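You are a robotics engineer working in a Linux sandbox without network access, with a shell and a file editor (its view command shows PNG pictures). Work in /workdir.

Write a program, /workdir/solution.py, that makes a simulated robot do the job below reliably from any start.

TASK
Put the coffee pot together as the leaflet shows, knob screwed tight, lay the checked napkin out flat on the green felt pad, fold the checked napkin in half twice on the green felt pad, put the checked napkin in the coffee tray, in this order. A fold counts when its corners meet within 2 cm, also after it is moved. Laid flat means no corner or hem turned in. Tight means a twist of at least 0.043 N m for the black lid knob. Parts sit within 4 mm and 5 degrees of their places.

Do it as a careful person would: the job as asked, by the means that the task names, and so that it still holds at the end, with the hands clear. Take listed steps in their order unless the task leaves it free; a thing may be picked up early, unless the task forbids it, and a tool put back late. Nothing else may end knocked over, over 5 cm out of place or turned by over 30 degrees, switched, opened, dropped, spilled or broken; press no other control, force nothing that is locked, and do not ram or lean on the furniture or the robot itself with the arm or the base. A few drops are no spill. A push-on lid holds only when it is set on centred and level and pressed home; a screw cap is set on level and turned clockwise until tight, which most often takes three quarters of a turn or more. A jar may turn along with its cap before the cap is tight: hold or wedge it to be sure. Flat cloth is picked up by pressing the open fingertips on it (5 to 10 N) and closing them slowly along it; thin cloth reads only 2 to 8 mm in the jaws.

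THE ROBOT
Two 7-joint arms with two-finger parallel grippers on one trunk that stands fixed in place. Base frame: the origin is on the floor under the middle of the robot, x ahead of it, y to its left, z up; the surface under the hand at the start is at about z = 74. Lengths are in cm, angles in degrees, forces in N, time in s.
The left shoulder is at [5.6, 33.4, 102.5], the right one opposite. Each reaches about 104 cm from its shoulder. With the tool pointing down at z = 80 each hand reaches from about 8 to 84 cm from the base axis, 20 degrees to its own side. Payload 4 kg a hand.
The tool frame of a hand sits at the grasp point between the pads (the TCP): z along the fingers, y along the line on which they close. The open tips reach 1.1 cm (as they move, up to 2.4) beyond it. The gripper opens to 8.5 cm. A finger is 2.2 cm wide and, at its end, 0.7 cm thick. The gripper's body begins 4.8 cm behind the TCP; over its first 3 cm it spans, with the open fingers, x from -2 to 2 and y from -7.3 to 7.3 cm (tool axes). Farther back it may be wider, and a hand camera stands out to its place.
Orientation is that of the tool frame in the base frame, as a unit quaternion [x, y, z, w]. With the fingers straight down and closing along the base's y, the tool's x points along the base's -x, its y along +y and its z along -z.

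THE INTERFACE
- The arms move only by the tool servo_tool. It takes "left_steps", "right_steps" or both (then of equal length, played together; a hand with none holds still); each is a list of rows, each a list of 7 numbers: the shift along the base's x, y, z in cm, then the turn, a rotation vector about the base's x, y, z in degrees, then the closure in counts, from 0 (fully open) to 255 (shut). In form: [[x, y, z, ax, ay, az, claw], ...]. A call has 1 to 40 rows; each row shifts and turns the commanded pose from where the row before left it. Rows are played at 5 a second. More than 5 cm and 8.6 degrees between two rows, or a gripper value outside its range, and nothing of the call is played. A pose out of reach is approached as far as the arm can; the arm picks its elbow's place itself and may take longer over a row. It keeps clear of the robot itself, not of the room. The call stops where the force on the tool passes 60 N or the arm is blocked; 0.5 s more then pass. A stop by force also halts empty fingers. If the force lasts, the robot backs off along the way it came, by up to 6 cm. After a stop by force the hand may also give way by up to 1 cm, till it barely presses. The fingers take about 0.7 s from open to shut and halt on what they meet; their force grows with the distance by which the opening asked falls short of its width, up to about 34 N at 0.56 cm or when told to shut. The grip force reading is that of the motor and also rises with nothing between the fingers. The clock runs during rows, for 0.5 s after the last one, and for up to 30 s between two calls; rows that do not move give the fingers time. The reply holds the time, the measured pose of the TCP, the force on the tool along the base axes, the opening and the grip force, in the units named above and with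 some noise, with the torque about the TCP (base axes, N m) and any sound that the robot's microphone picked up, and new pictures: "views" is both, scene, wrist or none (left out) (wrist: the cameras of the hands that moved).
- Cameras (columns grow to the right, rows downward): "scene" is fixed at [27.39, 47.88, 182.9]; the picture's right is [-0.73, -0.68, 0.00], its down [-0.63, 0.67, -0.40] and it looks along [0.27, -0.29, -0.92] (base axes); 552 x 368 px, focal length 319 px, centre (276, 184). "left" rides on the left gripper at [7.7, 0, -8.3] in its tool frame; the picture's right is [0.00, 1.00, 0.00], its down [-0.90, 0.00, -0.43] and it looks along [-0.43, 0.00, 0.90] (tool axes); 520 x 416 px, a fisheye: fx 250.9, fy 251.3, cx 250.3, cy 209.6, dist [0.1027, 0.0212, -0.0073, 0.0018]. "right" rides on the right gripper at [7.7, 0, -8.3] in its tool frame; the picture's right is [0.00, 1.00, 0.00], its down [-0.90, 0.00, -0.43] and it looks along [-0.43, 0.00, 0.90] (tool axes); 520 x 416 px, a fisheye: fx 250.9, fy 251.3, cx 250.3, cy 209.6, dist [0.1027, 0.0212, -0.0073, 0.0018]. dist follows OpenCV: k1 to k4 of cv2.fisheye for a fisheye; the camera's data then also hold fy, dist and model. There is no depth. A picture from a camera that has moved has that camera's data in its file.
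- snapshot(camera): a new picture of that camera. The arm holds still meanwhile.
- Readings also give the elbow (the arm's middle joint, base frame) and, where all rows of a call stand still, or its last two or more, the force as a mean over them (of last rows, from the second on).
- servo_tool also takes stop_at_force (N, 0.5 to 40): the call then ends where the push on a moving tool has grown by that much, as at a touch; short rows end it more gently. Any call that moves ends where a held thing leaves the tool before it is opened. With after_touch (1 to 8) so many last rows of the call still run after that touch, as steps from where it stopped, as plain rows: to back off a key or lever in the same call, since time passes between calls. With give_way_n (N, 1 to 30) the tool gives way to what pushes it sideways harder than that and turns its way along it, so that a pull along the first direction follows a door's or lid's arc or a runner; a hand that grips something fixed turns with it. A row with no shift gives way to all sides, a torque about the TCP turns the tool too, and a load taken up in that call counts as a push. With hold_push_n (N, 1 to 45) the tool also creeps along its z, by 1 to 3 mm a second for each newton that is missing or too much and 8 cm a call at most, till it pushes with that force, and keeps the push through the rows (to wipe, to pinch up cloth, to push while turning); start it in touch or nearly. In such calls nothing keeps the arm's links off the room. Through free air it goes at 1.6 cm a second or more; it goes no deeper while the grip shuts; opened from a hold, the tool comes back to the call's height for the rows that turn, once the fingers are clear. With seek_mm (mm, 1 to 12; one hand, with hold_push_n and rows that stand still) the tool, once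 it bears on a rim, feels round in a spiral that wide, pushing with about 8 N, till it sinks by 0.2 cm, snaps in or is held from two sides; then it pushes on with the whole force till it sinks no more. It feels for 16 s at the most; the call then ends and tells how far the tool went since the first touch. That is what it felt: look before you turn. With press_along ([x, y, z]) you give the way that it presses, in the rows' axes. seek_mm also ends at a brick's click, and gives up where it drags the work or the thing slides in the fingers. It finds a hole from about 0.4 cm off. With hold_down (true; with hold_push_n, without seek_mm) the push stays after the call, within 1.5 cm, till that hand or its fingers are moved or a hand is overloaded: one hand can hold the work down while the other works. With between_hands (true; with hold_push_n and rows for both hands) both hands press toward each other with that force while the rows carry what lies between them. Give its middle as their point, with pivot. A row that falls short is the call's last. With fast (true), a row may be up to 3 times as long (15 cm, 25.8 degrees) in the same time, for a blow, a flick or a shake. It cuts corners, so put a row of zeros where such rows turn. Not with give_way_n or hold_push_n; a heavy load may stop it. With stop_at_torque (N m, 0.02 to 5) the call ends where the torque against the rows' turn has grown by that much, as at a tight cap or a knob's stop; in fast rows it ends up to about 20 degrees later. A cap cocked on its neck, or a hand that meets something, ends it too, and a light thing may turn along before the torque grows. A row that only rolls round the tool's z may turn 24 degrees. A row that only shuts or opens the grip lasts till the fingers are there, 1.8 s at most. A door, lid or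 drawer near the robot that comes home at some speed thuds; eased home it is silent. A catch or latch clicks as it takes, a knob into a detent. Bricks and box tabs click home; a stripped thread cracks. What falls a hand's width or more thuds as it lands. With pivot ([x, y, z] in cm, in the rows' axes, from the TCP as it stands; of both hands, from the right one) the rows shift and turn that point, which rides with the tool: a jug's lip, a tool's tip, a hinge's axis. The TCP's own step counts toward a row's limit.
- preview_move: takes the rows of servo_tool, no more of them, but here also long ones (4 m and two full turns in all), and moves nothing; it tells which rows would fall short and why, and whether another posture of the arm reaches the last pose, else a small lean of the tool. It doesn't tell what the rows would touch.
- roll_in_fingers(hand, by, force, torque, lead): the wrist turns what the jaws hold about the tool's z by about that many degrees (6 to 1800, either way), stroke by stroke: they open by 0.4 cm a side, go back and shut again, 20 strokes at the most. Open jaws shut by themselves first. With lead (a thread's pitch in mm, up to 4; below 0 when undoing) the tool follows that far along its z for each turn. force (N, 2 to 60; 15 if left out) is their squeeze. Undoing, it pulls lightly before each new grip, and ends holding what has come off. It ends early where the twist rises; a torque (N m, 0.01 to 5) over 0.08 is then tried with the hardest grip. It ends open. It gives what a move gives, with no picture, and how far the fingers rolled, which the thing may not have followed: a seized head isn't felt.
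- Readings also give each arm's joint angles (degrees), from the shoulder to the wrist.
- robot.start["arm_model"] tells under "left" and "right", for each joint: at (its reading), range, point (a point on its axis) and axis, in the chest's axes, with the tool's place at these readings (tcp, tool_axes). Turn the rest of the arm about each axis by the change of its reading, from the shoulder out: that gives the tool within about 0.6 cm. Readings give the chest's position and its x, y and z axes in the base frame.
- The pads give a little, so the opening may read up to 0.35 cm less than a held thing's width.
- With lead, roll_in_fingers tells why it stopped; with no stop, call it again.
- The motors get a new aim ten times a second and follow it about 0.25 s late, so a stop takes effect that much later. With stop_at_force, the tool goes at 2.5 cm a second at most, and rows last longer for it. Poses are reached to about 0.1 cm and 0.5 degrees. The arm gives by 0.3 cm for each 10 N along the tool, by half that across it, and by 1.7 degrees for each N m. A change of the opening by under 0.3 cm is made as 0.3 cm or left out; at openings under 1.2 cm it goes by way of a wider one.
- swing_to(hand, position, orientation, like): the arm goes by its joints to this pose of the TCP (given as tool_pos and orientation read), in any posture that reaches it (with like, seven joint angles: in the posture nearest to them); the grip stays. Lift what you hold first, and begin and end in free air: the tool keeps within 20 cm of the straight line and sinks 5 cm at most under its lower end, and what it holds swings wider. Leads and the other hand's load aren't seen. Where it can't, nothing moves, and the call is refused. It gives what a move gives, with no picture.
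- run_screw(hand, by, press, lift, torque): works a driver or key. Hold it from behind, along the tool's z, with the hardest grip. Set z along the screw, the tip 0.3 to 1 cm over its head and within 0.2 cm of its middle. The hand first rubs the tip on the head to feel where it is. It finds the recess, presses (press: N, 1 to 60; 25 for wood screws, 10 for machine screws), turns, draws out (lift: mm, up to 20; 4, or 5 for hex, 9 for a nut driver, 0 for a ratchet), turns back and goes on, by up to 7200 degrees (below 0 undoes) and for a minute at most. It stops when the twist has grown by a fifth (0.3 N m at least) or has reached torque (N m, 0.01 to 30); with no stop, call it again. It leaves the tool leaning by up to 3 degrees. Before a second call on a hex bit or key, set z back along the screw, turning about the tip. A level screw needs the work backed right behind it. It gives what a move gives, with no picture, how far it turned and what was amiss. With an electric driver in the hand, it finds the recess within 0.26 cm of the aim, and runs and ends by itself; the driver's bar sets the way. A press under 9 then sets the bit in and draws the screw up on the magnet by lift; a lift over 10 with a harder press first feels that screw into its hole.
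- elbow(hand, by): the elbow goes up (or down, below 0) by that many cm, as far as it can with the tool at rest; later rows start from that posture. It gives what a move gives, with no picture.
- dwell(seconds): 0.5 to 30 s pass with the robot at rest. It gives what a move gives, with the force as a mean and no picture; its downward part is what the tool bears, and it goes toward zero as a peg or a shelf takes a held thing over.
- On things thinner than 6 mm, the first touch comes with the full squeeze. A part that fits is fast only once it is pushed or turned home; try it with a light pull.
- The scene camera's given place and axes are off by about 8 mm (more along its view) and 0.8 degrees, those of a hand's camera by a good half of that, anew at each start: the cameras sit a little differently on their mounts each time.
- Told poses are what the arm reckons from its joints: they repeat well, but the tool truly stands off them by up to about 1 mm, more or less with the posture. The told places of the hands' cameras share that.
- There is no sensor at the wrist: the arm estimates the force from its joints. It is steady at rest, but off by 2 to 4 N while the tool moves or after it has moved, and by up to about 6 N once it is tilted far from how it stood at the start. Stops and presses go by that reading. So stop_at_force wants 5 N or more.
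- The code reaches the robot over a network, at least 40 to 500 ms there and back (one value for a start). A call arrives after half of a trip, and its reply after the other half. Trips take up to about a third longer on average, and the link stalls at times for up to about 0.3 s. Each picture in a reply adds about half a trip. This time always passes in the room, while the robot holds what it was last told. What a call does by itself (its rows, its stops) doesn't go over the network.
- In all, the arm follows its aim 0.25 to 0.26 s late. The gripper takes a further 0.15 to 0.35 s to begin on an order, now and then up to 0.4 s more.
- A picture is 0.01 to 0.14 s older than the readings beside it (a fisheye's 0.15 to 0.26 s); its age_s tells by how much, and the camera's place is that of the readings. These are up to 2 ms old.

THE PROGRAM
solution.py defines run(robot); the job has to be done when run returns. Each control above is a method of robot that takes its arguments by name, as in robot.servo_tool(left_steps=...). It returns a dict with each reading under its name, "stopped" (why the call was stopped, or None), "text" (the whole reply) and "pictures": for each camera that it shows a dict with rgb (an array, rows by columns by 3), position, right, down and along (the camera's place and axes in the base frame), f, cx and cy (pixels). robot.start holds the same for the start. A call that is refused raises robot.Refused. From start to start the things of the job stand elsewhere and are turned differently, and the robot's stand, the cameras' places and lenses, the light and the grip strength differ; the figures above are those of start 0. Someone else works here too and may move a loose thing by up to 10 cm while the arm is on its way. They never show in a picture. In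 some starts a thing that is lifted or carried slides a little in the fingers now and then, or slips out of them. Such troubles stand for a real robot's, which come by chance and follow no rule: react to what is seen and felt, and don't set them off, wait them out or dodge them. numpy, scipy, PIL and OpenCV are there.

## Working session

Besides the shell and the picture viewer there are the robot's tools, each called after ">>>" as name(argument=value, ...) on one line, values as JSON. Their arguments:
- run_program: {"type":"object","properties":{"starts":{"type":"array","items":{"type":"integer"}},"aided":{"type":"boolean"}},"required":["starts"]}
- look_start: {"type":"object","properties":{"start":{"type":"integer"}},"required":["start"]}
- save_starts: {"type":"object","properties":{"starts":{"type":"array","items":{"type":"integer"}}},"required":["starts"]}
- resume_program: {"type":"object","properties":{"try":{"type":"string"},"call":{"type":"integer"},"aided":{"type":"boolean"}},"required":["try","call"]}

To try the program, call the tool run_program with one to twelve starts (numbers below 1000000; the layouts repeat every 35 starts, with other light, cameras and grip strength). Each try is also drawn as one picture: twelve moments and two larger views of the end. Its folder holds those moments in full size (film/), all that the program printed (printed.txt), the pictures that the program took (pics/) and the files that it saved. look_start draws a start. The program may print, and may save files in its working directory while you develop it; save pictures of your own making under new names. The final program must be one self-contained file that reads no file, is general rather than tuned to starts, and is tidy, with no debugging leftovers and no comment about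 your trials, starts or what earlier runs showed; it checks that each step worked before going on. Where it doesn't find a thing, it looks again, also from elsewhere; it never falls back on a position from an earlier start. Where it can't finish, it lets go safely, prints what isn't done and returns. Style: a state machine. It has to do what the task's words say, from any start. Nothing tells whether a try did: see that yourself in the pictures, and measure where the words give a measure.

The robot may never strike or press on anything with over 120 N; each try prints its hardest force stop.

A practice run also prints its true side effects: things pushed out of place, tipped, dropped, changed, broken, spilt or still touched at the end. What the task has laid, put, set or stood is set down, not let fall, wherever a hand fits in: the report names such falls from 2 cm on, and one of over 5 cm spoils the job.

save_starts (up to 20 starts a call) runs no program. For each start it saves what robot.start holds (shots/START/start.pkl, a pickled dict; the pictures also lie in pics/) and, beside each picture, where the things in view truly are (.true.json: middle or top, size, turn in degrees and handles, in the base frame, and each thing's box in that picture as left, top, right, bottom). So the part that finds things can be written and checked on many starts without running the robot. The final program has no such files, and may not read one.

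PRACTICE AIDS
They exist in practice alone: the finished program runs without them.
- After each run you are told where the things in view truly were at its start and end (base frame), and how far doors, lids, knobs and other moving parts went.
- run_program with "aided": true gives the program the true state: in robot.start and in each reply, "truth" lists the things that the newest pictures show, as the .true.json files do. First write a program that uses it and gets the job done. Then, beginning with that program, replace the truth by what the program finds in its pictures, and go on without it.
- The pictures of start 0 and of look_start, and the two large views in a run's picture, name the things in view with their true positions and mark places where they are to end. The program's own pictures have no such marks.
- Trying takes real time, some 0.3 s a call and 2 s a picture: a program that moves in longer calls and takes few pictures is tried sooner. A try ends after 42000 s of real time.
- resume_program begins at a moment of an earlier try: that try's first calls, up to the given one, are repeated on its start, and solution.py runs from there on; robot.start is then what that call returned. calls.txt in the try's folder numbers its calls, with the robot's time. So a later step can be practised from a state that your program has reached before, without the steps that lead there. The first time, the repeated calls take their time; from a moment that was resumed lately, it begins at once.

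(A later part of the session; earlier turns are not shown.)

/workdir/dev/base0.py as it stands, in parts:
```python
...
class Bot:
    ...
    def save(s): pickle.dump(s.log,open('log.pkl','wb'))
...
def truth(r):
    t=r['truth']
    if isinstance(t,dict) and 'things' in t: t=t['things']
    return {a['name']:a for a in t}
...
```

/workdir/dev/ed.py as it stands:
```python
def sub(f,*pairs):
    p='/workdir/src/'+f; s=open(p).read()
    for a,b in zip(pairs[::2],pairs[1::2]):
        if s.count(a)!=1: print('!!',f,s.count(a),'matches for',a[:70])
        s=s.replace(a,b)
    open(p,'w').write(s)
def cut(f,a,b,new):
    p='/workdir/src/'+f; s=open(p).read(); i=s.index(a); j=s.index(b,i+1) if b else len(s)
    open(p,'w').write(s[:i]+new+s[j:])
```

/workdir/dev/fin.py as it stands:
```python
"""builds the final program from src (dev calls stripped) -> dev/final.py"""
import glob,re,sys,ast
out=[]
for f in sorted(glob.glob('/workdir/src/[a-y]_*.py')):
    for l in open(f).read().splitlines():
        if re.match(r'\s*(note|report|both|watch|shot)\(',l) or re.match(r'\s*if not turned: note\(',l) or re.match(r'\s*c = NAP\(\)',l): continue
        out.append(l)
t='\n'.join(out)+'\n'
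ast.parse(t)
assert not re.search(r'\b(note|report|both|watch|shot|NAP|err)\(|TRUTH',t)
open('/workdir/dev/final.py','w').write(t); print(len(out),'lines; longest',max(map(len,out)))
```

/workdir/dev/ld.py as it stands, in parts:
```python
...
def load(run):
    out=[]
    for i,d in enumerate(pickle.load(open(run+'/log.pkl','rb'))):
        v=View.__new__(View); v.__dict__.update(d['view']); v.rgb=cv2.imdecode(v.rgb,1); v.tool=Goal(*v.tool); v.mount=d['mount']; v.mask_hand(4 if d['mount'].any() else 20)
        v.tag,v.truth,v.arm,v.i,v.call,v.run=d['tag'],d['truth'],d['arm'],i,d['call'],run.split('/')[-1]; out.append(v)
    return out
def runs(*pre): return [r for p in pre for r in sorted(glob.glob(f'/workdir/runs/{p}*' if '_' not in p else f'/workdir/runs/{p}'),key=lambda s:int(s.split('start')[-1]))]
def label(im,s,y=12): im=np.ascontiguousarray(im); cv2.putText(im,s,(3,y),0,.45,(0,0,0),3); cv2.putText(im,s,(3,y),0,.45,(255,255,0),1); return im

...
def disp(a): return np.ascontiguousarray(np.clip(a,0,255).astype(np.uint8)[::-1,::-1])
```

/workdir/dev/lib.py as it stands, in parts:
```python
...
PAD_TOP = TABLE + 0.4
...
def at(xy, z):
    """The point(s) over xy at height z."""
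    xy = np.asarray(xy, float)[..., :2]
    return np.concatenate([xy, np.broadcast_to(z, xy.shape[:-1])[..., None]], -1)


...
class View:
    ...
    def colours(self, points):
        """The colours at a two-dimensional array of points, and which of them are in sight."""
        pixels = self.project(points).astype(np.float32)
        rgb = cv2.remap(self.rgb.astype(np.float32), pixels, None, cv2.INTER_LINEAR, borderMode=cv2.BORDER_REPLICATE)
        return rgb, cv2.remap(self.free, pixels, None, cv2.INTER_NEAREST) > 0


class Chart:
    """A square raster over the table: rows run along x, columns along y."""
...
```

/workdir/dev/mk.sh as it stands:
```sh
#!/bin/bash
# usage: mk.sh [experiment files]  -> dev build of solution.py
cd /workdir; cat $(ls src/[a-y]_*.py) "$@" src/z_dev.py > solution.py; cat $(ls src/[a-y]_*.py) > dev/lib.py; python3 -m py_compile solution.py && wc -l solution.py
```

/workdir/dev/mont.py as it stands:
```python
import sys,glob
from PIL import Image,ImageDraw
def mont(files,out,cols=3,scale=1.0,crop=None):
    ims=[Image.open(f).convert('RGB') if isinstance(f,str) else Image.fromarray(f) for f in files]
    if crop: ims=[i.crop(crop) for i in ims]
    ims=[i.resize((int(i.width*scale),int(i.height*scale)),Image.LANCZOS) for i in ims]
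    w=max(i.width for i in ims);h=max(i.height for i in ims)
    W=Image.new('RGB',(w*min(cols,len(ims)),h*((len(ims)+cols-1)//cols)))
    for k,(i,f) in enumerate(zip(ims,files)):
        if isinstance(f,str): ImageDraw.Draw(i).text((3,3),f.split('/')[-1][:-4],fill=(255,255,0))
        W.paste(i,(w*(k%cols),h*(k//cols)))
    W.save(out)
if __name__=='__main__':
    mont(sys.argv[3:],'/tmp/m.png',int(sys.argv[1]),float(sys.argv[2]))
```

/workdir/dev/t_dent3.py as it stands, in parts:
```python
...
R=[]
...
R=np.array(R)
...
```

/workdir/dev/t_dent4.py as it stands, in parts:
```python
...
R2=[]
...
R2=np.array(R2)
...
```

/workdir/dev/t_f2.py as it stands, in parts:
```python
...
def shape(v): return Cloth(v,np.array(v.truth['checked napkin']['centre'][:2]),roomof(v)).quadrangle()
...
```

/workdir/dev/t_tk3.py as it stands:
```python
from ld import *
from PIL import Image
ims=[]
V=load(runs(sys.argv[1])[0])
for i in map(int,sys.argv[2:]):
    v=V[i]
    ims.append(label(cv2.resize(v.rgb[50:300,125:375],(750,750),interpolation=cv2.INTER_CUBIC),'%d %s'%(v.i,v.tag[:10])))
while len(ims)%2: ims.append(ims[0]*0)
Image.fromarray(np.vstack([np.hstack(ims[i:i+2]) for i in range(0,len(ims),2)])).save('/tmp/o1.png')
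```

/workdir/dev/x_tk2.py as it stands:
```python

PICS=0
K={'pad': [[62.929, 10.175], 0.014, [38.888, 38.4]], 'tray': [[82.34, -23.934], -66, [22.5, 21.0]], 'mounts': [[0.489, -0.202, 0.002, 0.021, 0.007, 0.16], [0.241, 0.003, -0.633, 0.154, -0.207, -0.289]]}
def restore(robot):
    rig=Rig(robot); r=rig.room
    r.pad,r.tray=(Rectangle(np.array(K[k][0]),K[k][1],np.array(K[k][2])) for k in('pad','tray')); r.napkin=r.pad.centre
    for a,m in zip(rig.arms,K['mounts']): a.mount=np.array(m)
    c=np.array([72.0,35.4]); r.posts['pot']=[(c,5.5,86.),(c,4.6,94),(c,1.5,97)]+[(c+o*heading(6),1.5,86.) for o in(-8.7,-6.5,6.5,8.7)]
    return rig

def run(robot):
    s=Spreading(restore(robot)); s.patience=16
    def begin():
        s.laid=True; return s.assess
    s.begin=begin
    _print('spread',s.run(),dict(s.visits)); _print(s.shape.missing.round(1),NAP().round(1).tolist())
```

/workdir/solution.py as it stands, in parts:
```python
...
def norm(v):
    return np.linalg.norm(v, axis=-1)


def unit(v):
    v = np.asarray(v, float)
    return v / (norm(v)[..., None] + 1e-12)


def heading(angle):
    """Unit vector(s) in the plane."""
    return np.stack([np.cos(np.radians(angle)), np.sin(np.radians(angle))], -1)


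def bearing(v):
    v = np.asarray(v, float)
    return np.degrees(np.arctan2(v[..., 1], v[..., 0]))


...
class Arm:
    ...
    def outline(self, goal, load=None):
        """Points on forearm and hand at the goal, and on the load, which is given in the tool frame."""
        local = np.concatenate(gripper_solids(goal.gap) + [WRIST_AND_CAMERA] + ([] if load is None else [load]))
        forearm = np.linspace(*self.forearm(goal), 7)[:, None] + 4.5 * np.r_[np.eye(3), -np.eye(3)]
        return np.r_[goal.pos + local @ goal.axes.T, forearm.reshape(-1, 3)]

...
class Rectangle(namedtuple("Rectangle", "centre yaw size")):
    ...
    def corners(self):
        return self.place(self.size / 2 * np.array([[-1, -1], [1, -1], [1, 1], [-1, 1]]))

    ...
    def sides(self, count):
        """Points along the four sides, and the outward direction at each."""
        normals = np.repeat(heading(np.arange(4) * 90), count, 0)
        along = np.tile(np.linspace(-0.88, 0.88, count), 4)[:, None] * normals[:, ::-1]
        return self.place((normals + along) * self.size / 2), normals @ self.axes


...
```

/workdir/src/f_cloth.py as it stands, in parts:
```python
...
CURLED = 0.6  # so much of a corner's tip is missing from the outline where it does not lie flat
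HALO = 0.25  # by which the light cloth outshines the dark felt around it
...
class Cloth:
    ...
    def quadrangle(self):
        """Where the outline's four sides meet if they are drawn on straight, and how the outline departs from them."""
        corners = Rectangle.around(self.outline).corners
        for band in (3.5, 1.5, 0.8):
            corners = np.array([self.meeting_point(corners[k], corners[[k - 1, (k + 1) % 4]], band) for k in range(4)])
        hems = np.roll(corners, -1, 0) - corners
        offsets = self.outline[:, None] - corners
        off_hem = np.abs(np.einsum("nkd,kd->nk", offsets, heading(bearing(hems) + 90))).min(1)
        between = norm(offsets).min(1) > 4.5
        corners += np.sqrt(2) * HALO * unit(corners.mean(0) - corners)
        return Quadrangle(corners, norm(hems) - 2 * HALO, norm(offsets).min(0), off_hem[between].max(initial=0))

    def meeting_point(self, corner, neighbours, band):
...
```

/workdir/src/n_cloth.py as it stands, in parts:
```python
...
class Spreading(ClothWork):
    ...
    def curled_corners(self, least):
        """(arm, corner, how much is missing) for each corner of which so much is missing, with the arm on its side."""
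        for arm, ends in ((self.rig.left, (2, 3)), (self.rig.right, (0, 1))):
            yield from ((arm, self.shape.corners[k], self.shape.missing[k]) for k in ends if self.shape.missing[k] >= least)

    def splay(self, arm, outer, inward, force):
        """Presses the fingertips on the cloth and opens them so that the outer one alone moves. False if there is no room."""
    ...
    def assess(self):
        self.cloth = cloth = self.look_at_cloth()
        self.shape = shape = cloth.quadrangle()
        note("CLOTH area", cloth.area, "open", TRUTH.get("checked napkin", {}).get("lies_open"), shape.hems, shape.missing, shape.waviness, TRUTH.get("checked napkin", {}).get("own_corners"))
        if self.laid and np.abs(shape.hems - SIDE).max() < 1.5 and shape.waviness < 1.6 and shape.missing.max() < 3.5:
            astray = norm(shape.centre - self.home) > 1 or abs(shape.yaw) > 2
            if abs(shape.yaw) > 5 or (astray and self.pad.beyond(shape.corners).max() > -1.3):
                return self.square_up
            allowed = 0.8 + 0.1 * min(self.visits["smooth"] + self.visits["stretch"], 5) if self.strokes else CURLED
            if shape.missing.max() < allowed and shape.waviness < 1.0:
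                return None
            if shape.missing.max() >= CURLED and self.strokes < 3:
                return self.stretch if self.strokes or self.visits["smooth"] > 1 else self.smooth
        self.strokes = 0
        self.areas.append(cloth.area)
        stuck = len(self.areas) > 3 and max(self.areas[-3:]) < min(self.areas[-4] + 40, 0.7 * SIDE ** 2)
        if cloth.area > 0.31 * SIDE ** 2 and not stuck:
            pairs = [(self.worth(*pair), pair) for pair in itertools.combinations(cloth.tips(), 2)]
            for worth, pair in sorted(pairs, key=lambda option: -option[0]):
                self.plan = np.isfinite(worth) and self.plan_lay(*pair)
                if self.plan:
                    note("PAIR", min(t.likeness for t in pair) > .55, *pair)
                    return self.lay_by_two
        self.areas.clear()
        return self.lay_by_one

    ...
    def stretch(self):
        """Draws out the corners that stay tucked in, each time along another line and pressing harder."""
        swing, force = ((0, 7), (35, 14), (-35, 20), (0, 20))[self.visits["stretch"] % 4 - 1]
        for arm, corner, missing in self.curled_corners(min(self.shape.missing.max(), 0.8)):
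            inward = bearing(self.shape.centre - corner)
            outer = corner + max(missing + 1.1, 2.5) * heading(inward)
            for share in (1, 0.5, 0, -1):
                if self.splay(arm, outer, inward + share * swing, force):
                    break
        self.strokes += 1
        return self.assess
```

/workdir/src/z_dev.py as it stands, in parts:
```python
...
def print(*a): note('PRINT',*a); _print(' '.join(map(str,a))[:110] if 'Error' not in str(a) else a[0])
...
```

View /tmp/o1.png

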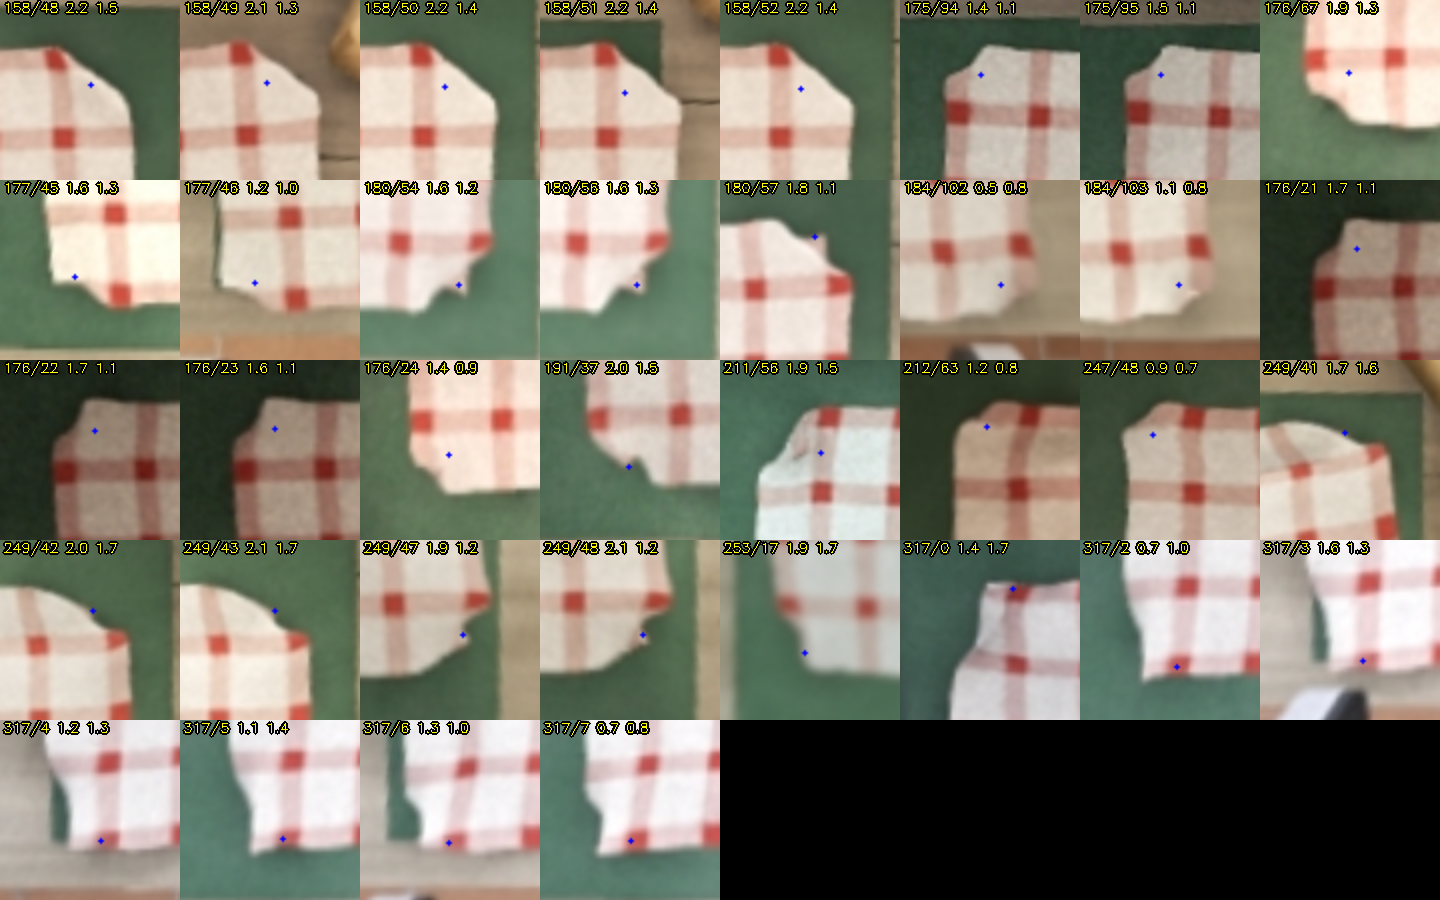

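```bash
cd /workdir && grep -n "Quadrangle(\|\.quadrangle()\|\.missing" src/*.py | cut -c1-170
```

```text
src/f_cloth.py:14:class Quadrangle(namedtuple("Quadrangle", "corners hems missing waviness")):
src/f_cloth.py:122:        return Quadrangle(corners, norm(hems) - 2 * HALO, norm(offsets).min(0), off_hem[between].max(initial=0))
src/f_cloth.py:167:    shape = flat.quadrangle()
src/n_cloth.py:217:            yield from ((arm, self.shape.corners[k], self.shape.missing[k]) for k in ends if self.shape.missing[k] >= least)
src/n_cloth.py:246:        self.shape = shape = cloth.quadrangle()
src/n_cloth.py:247:        note("CLOTH area", cloth.area, "open", TRUTH.get("checked napkin", {}).get("lies_open"), shape.hems, shape.missing, shape.waviness, TRUTH.get("
src/n_cloth.py:248:        if self.laid and np.abs(shape.hems - SIDE).max() < 1.5 and shape.waviness < 1.6 and shape.missing.max() < 3.5:
src/n_cloth.py:253:            if shape.missing.max() < allowed and shape.waviness < 1.0:
src/n_cloth.py:255:            if shape.missing.max() >= CURLED and self.strokes < 3:
src/n_cloth.py:341:        for arm, corner, missing in self.curled_corners(min(self.shape.missing.max(), 0.8)):
src/o_fold.py:55:        self.shape = self.cloth.quadrangle()
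src/o_fold.py:211:        step = self.shape.missing[FAR[self.folds:]].max()
src/o_fold.py:303:        shape = cloth.quadrangle()
src/o_fold.py:305:        step, behind = shape.missing[leading] - 1.1, setback(self.room.flat, cloth, shape.corners[leading]) - 0.9
src/z_dev.py:61:    note(what,'gaps',d[:2] if what=='FOLD1' else d[-1],'hems',shape.hems,'miss',shape.missing,shape.waviness,c)
```

```bash
cd /workdir/dev && cat >> t_dent4.py <<'EOF'
M=R[:,0].reshape(-1,4); N=R2.reshape(-1,4); T=R[:,3].reshape(-1,4)
for f in (0,1.2,1.3,1.4):
    F=np.maximum(M,f*N).max(1); print(f,[(int((F<a).sum()),int(((F<a)&(T.max(1)>1.5)).sum()),int(((F<a)&(T.max(1)>2)).sum())) for a in (.6,.9,1,1.1,1.3)])
EOF
python3 t_dent4.py | tail -4
```

```text
0 [(12, 0, 0), (111, 9, 1), (152, 21, 2), (178, 33, 6), (210, 51, 17)]
1.2 [(11, 0, 0), (106, 7, 0), (147, 17, 0), (175, 31, 5), (207, 48, 16)]
1.3 [(11, 0, 0), (99, 7, 0), (142, 16, 0), (170, 28, 4), (203, 45, 13)]
1.4 [(4, 0, 0), (88, 6, 0), (136, 15, 0), (159, 21, 2), (200, 42, 11)]
```

```bash
cd /workdir && python3 - <<'EOF'
import sys
sys.path.insert(0,'/workdir/dev')
from ed import *
sub('f_cloth.py',
'''class Quadrangle(namedtuple("Quadrangle", "corners hems missing waviness")):
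    """Corners, anticlockwise from the near right one; side lengths; how much of each corner's tip is not
    seen; and how far the outline strays from the sides."""
''',
'''class Quadrangle(namedtuple("Quadrangle", "corners hems missing notches depths waviness")):
    """Corners, anticlockwise from the near right one; side lengths; how much of each corner's tip is not seen;
    where and how far the outline strays most from the sides at each corner; and how far it does between them."""

    @property
    def flaws(self):
        return np.maximum(self.missing, 1.3 * self.depths)
''',
'''        between = norm(offsets).min(1) > 4.5
        corners += np.sqrt(2) * HALO * unit(corners.mean(0) - corners)
        return Quadrangle(corners, norm(hems) - 2 * HALO, norm(offsets).min(0), off_hem[between].max(initial=0))
''',
'''        near = norm(offsets) < 4.5
        notches = np.argmax(off_hem[:, None] * near, 0)
        corners += np.sqrt(2) * HALO * unit(corners.mean(0) - corners)
        return Quadrangle(corners, norm(hems) - 2 * HALO, norm(offsets).min(0), self.outline[notches], off_hem[notches],
                          off_hem[~near.any(1)].max(initial=0))
''')
sub('n_cloth.py',
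'''        """(arm, corner, how much is missing) for each corner of which so much is missing, with the arm on its side."""
        for arm, ends in ((self.rig.left, (2, 3)), (self.rig.right, (0, 1))):
            yield from ((arm, self.shape.corners[k], self.shape.missing[k]) for k in ends if self.shape.missing[k] >= least)
''',
'''        """(arm, corner, notch) for each corner that has such a flaw, with the arm on its side."""
        for arm, ends in ((self.rig.left, (2, 3)), (self.rig.right, (0, 1))):
            yield from ((arm, self.shape.corners[k], self.shape.notches[k]) for k in ends if self.shape.flaws[k] >= least)
''',
'''shape.hems, shape.missing, shape.waviness, TRUTH''','''shape.hems, shape.flaws, shape.waviness, TRUTH''',
'if shape.missing.max() < allowed','if shape.flaws.max() < allowed',
'if shape.missing.max() >= CURLED and','if shape.flaws.max() >= CURLED and')
cut('n_cloth.py','        swing, force = ((0, 7)',None,
'''        swing, force = ((0, 10), (0, 20), (25, 20), (-25, 20))[(self.visits["stretch"] - 1) % 4]
        for arm, _, notch in self.curled_corners(min(self.shape.flaws.max(), 0.9)):
            inward = bearing(self.cloth.cells[norm(self.cloth.cells - notch) < 3].mean(0) - notch)
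            for change in (swing, 0, 25, -25):
                if self.splay(arm, notch + 1.3 * heading(inward), inward + change, force):
                    break
        self.strokes += 1
        return self.assess
''')
EOF
sed -i 's/s.patience=16/s.patience=16/; s/        s.laid=True; return s.assess/        s.laid=True; s.visits["smooth"]=2; return s.assess/' dev/x_tk2.py
sed -i 's/def run(robot):/CURLED=0.6\ndef run(robot):/' dev/x_tk2.py; tail -8 dev/x_tk2.py; dev/mk.sh dev/x_tk2.py; sed -i 's/allowed = 0.8 + 0.1 \* min(self.visits\["smooth"\] + self.visits\["stretch"\], 5)/allowed = 0.95/' solution.py; grep -n "allowed = " solution.py
```

```text
CURLED=0.6
def run(robot):
    s=Spreading(restore(robot)); s.patience=16
    def begin():
        s.laid=True; s.visits["smooth"]=2; return s.assess
    s.begin=begin
    _print('spread',s.run(),dict(s.visits)); _print(s.shape.missing.round(1),NAP().round(1).tolist())
2288 solution.py
1726:            allowed = 0.95 if self.strokes else CURLED
```

>>> resume_program(try="109_start317", call=282, aided=true)

```text
start 317: the program ran to its end; ended at 922 s after 69 calls; force stops 0; side effects: none; picture: runs/116_start317/film.png
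truly, at the start (base frame, cm): blue enamel pot middle [73.8, 36.0, 80.0], turned 4.0 degrees; filter chamber middle [73.4, 59.9, 78.0], turned 114.0 degrees; coffee tamper middle [58.1, 40.0, 76.7], turned -81.0 degrees; water sieve middle [55.2, 61.4, 74.9], turned -57.0 degrees; enamel lid middle [46.5, 34.7, 75.5], turned 156.0 degrees; black lid knob middle [70.5, 48.4, 75.1], turned -158.0 degrees; checked napkin middle [56.4, -25.2, 75.9], its own corners [[50.4, -14.8, 74.1], [46.7, -23.6, 74.9], [62.7, -26.1, 75.9], [57.3, -21.1, 74.4]], 20% lying open; green felt pad top [63.0, 10.3, 74.4], turned -90.0 degrees; coffee tray top [82.4, -24.2, 74.5], turned -65.0 degrees
truly, at the end (base frame, cm): blue enamel pot middle [72.0, 35.4, 80.0], turned 6.0 degrees; filter chamber middle [72.3, 35.4, 88.6], turned 115.0 degrees; water sieve middle [72.4, 35.4, 91.9], turned 66.0 degrees; enamel lid middle [72.4, 35.3, 93.5], turned -9.0 degrees; black lid knob middle [72.4, 35.3, 95.7], turned 77.0 degrees; checked napkin middle [62.4, 9.1, 74.6], its own corners [[77.4, -5.7, 75.5], [48.1, -5.5, 76.4], [47.4, 24.6, 74.5], [77.6, 21.7, 75.2]], 96% lying open; green felt pad top [63.0, 10.3, 74.4], turned -90.0 degrees; coffee tray top [82.4, -24.2, 74.5], turned -65.0 degrees
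spread True {'begin': 1, 'smooth': 2, 'assess': 6, 'stretch': 2, 'lay_by_two': 2, 'square_up': 1}
[0.7 0.6 0.5 0.7] [[77.4, -5.7, 75.5], [48.1, -5.5, 76.4], [47.4, 24.6, 74.5], [77.6, 21.7, 75.2]]
```

```bash
cd /workdir && grep -E "CLOTH|STATE|PRINT|hold_push" runs/116_start317/log.txt | cut -c1-240; cd dev; sed -i 's/v.rgb\[50:300,125:375\],(750,750)/v.rgb[20:270,125:375],(500,500)/; s/while len(ims)%2/while len(ims)%3/; s/ims\[i:i+2\]) for i in range(0,len(ims),2)/ims[i:i+3]) for i in range(0,len(ims),3)/' t_tk3.py; python3 t_tk3.py 116 0 1 2 3 4 5
```

```text
[0|0] STATE begin 1
[0|0] STATE smooth 2
[0|0] STATE assess 1
[712|3] CLOTH area 991.42 open 0.96 [32.08 30.67 30.17 31.37] [1.3  0.61 1.66 0.49] 0.73 [[79.6, -4.5, 75.8], [49.8, -4.1, 76.1], [48.5, 25.6, 74.8], [78.6, 23.5, 75.3]]
[712|3] STATE stretch 1
[728|19]    #7 servo_tool {'hold_push_n': 10} |l [77.56, 24.69, 76.13] F[-0.7, 0.0, 7.1] T-0.02 g5.92 q[5, 77, -7, 22, 7, 81, 25] E30  
[746|37]    #13 servo_tool {'hold_push_n': 10} |r [49.79, -4.27, 76.45] F[0.4, 2.9, 11.4] T0.03 g5.24 q[28, 48, -8, 90, 8, 41, -80] E-19  
[748|38] STATE assess 2
[752|41] CLOTH area 331.06 open 0.33 [12.6  16.35  9.62 24.79] [3.44 1.9  0.57 3.72] 5.62 [[72.3, 29.2, 75.8], [60.5, 8.7, 76.1], [66.6, 30.7, 74.1], [66.5, 32.7, 75.2]]
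[752|42] STATE lay_by_two 1
[766|58]    #20 servo_tool {'hold_push_n': 7} |l [58.76, 26.82, 76.87] F[-1.6, -0.1, 7.2] T0.05 g1.63 q[-8, 50, -23, 91, 26, 41, 85] E38 |r [60.41, 9.99, 76.91] F[-0.1, -1.4, 6.9] T-0.15 g1.53 q[35, 67, -10, 44, 9, 67, -77] E-11  
[774|91]    #21 servo_tool {'hold_push_n': 7} |l [58.79, 26.62, 76.9] F[-0.4, -1.1, 7.3] T-0.04 g0.24 q[-8, 50, -23, 91, 26, 41, 85] E38 |r [60.48, 10.35, 76.89] F[1.6, 3.0, 7.3] T-0.09 g0.2 q[35, 67, -10, 44, 9, 66, -78] E-11  
[797|155] STATE assess 3
[806|161] CLOTH area 794.72 open 0.79 [26.95 29.3  26.66 27.21] [0.31 0.95 1.07 1.31] 0.52 [[50.9, -2.9, 74.5], [74.5, -0.7, 77.0], [72.0, 25.5, 74.6], [50.8, 22.2, 74.9]]
[806|162] STATE lay_by_two 2
[832|198]    #36 servo_tool {'hold_push_n': 7} |l [51.7, 22.79, 76.86] F[0.3, -0.6, 7.2] T0.11 g1.56 q[-3, 44, -23, 104, 27, 34, 91] E35 |r [52.01, -1.85, 76.91] F[1.8, 0.2, 6.8] T-0.06 g1.43 q[12, 57, -40, 84, 42, 52, 76] E-26  
[834|206]    #37 servo_tool {'hold_push_n': 7} |l [51.71, 22.81, 76.89] F[-0.9, 0.3, 0.2] T-0.05 g0.65 q[-3, 44, -23, 104, 27, 35, 91] E35 |r [51.95, -1.9, 76.93] F[2.2, -1.1, -0.6] T-0.15 g0.27 q[12, 57, -40, 85, 42, 51, 76] E-26 STOP stop
[857|255] STATE assess 4
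[864|260] CLOTH area 982.37 open 0.96 [31.25 29.93 30.8  30.55] [0.85 1.12 0.95 0.73] 1.25 [[77.8, -4.3, 76.4], [48.9, -3.2, 76.4], [49.6, 26.7, 74.5], [79.2, 21.6, 75.5]]
[864|260] STATE stretch 2
[880|277]    #52 servo_tool {'hold_push_n': 20} |l [78.71, 22.77, 76.24] F[-8.4, -0.7, 19.2] T-0.07 g5.98 q[1, 70, -12, 40, 3, 62, 44] E33  
[897|293]    #58 servo_tool {'hold_push_n': 20} |r [78.76, -5.05, 75.02] F[6.8, 0.4, 9.5] T0.09 g6.36 q[16, 77, -17, 27, 13, 65, 17] E-22  
[898|296] STATE assess 5
[902|299] CLOTH area 977.62 open 0.96 [30.79 29.99 30.76 30.58] [0.84 0.74 1.13 0.68] 0.85 [[81.1, -6.1, 75.4], [51.9, -4.9, 76.4], [52.0, 24.9, 74.5], [82.4, 21.0, 75.2]]
[902|299] STATE square_up 1
[913|310]    #65 servo_tool {'hold_push_n': 7} |l [62.26, 18.94, 76.88] F[1.3, 0.9, 6.4] T-0.1 g0.0 q[12, 53, -3, 76, 3, 50, -16] E26 |r [62.27, -0.94, 76.91] F[4.2, -0.8, 6.5] T-0.1 g0.0 q[26, 61, -8, 58, 9, 61, -34] E-17  
[915|312] STATE assess 6
[921|317] CLOTH area 984.38 open 0.96 [31.01 29.79 30.75 30.84] [0.73 0.64 0.78 0.79] 0.95 [[77.4, -5.7, 75.5], [48.1, -5.5, 76.4], [47.4, 24.6, 74.5], [77.6, 21.7, 75.2]]
```

View /tmp/o1.png

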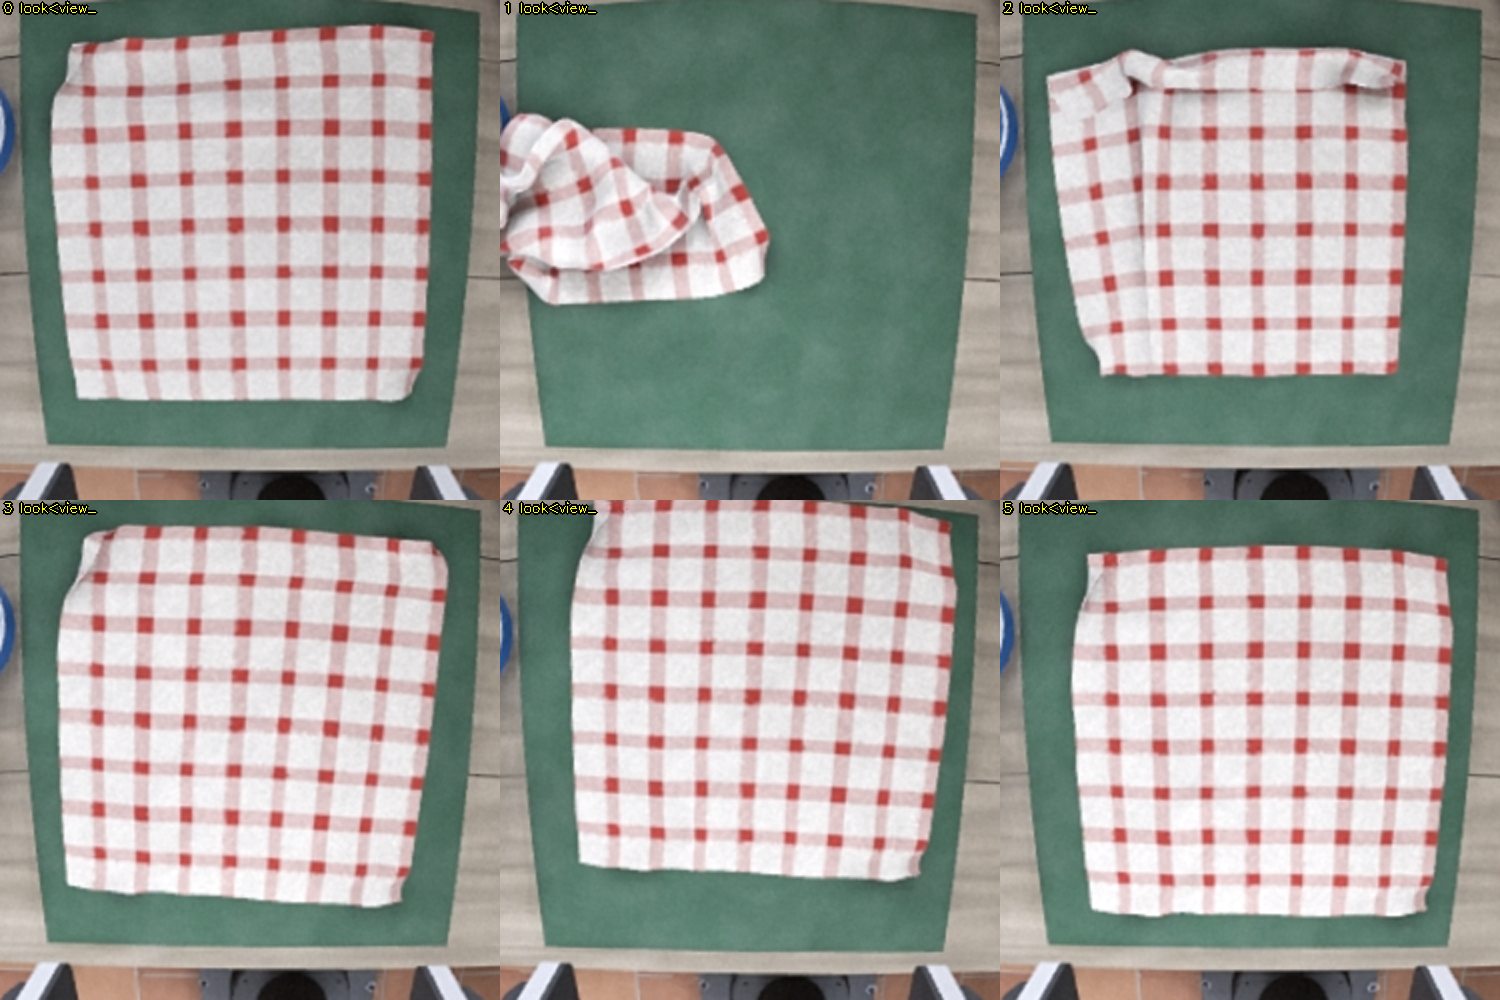

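```bash
cd /workdir/dev && cat > t_tk4.py <<'EOF'
from ld import *
from PIL import Image
ims=[]
for r in sys.argv[1:]:
  for v in load(runs(r)[0]):
    k=np.array(v.truth['checked napkin']['own_corners']); c=k[3,:2]+2*unit(k[:,:2].mean(0)-k[3,:2])
    im=v.colours(at(Chart(c,6,0.05).xy,PAD_TOP+.1))[0].astype(np.uint8).copy()
    q=((k[3,:2]-c)/0.05+120).astype(int); cv2.circle(im,tuple(int(x) for x in q[::-1]),2,(0,0,255),-1)
    ims.append(label(cv2.resize(disp(im),(240,240)),'%s/%d'%(r,v.i)))
while len(ims)%6: ims.append(ims[0]*0)
Image.fromarray(np.vstack([np.hstack(ims[i:i+6]) for i in range(0,len(ims),6)])).save('/tmp/o1.png')
EOF
python3 t_tk4.py 114 112 116; grep hold_push ../runs/114_start317/log.txt | cut -c1-200
```

```text
[726|19]    #6 servo_tool {'hold_push_n': 7} |l [51.38, 9.49, 76.85] F[-0.9, 2.3, 5.9] T-0.15 g0.0 q[24, 46, -4, 93, 5, 41, -32] E21 |r [51.22, -10.41, 76.5] F[2.6, 0.3, 0.6] T-0.12 g0.0 q[15, 48, -18
[762|51]    #21 servo_tool {'hold_push_n': 20} |l [73.06, 13.77, 74.69] F[0.9, 0.7, 8.7] T0.01 g6.39 q[14, 71, -9, 38, 10, 70, 24] E24  
[786|74]    #30 servo_tool {'hold_push_n': 30} |l [74.7, 14.18, 72.92] F[-0.3, -0.7, 11.9] T0.18 g8.81 q[15, 76, -2, 30, 2, 73, -13] E23  
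[809|99]    #38 servo_tool {'hold_push_n': 30} |l [74.0, 15.42, 76.86] F[-4.5, 1.1, 29.8] T0.0 g0.0 q[11, 70, -12, 37, 12, 72, 41] E26  
[833|122]    #47 servo_tool {'hold_push_n': 30} |l [76.18, 16.85, 72.95] F[0.5, 0.4, 11.0] T-0.01 g8.81 q[10, 79, -15, 25, 16, 77, 70] E26  
```

View /tmp/o1.png

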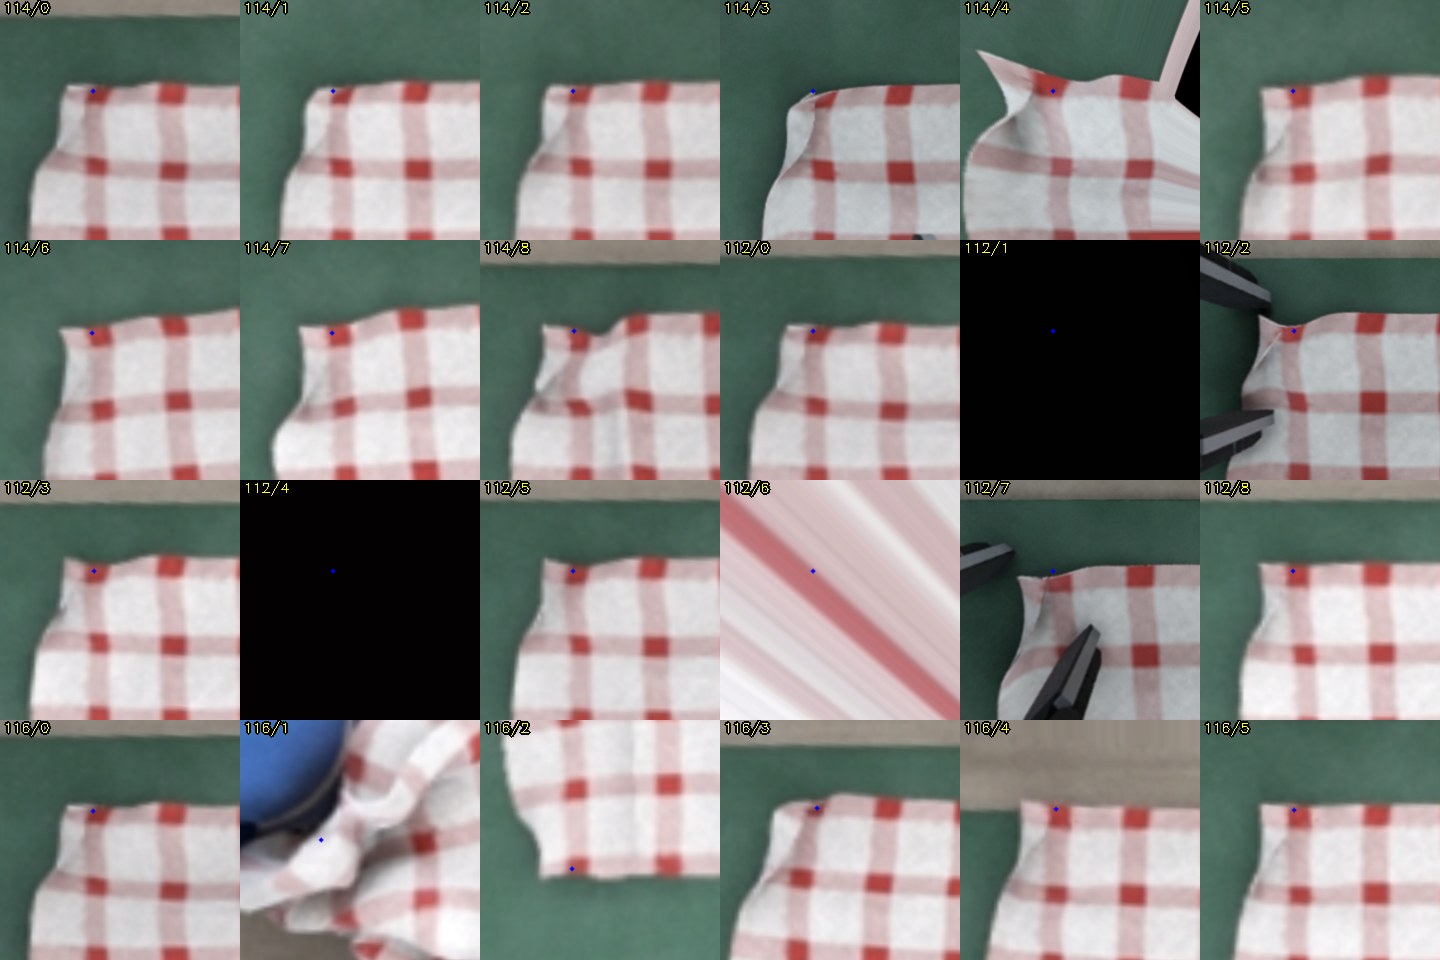

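```bash
cd /workdir && cp -r src dev/src_stretch && cp dev/src_bak12/*.py src/ && grep -c "stretch\|splay" src/*.py | tr '\n' ' '; dev/mk.sh && python3 dev/fin.py && cp dev/final.py solution.py && python3 -m py_compile solution.py
```

```text
src/a_geom.py:0 src/b_view.py:0 src/c_arm.py:0 src/d_table.py:0 src/e_parts.py:0 src/f_cloth.py:0 src/m_job.py:0 src/n_cloth.py:0 src/o_fold.py:0 src/y_run.py:0 src/z_dev.py:0 2231 solution.py
2122 lines; longest 143
```

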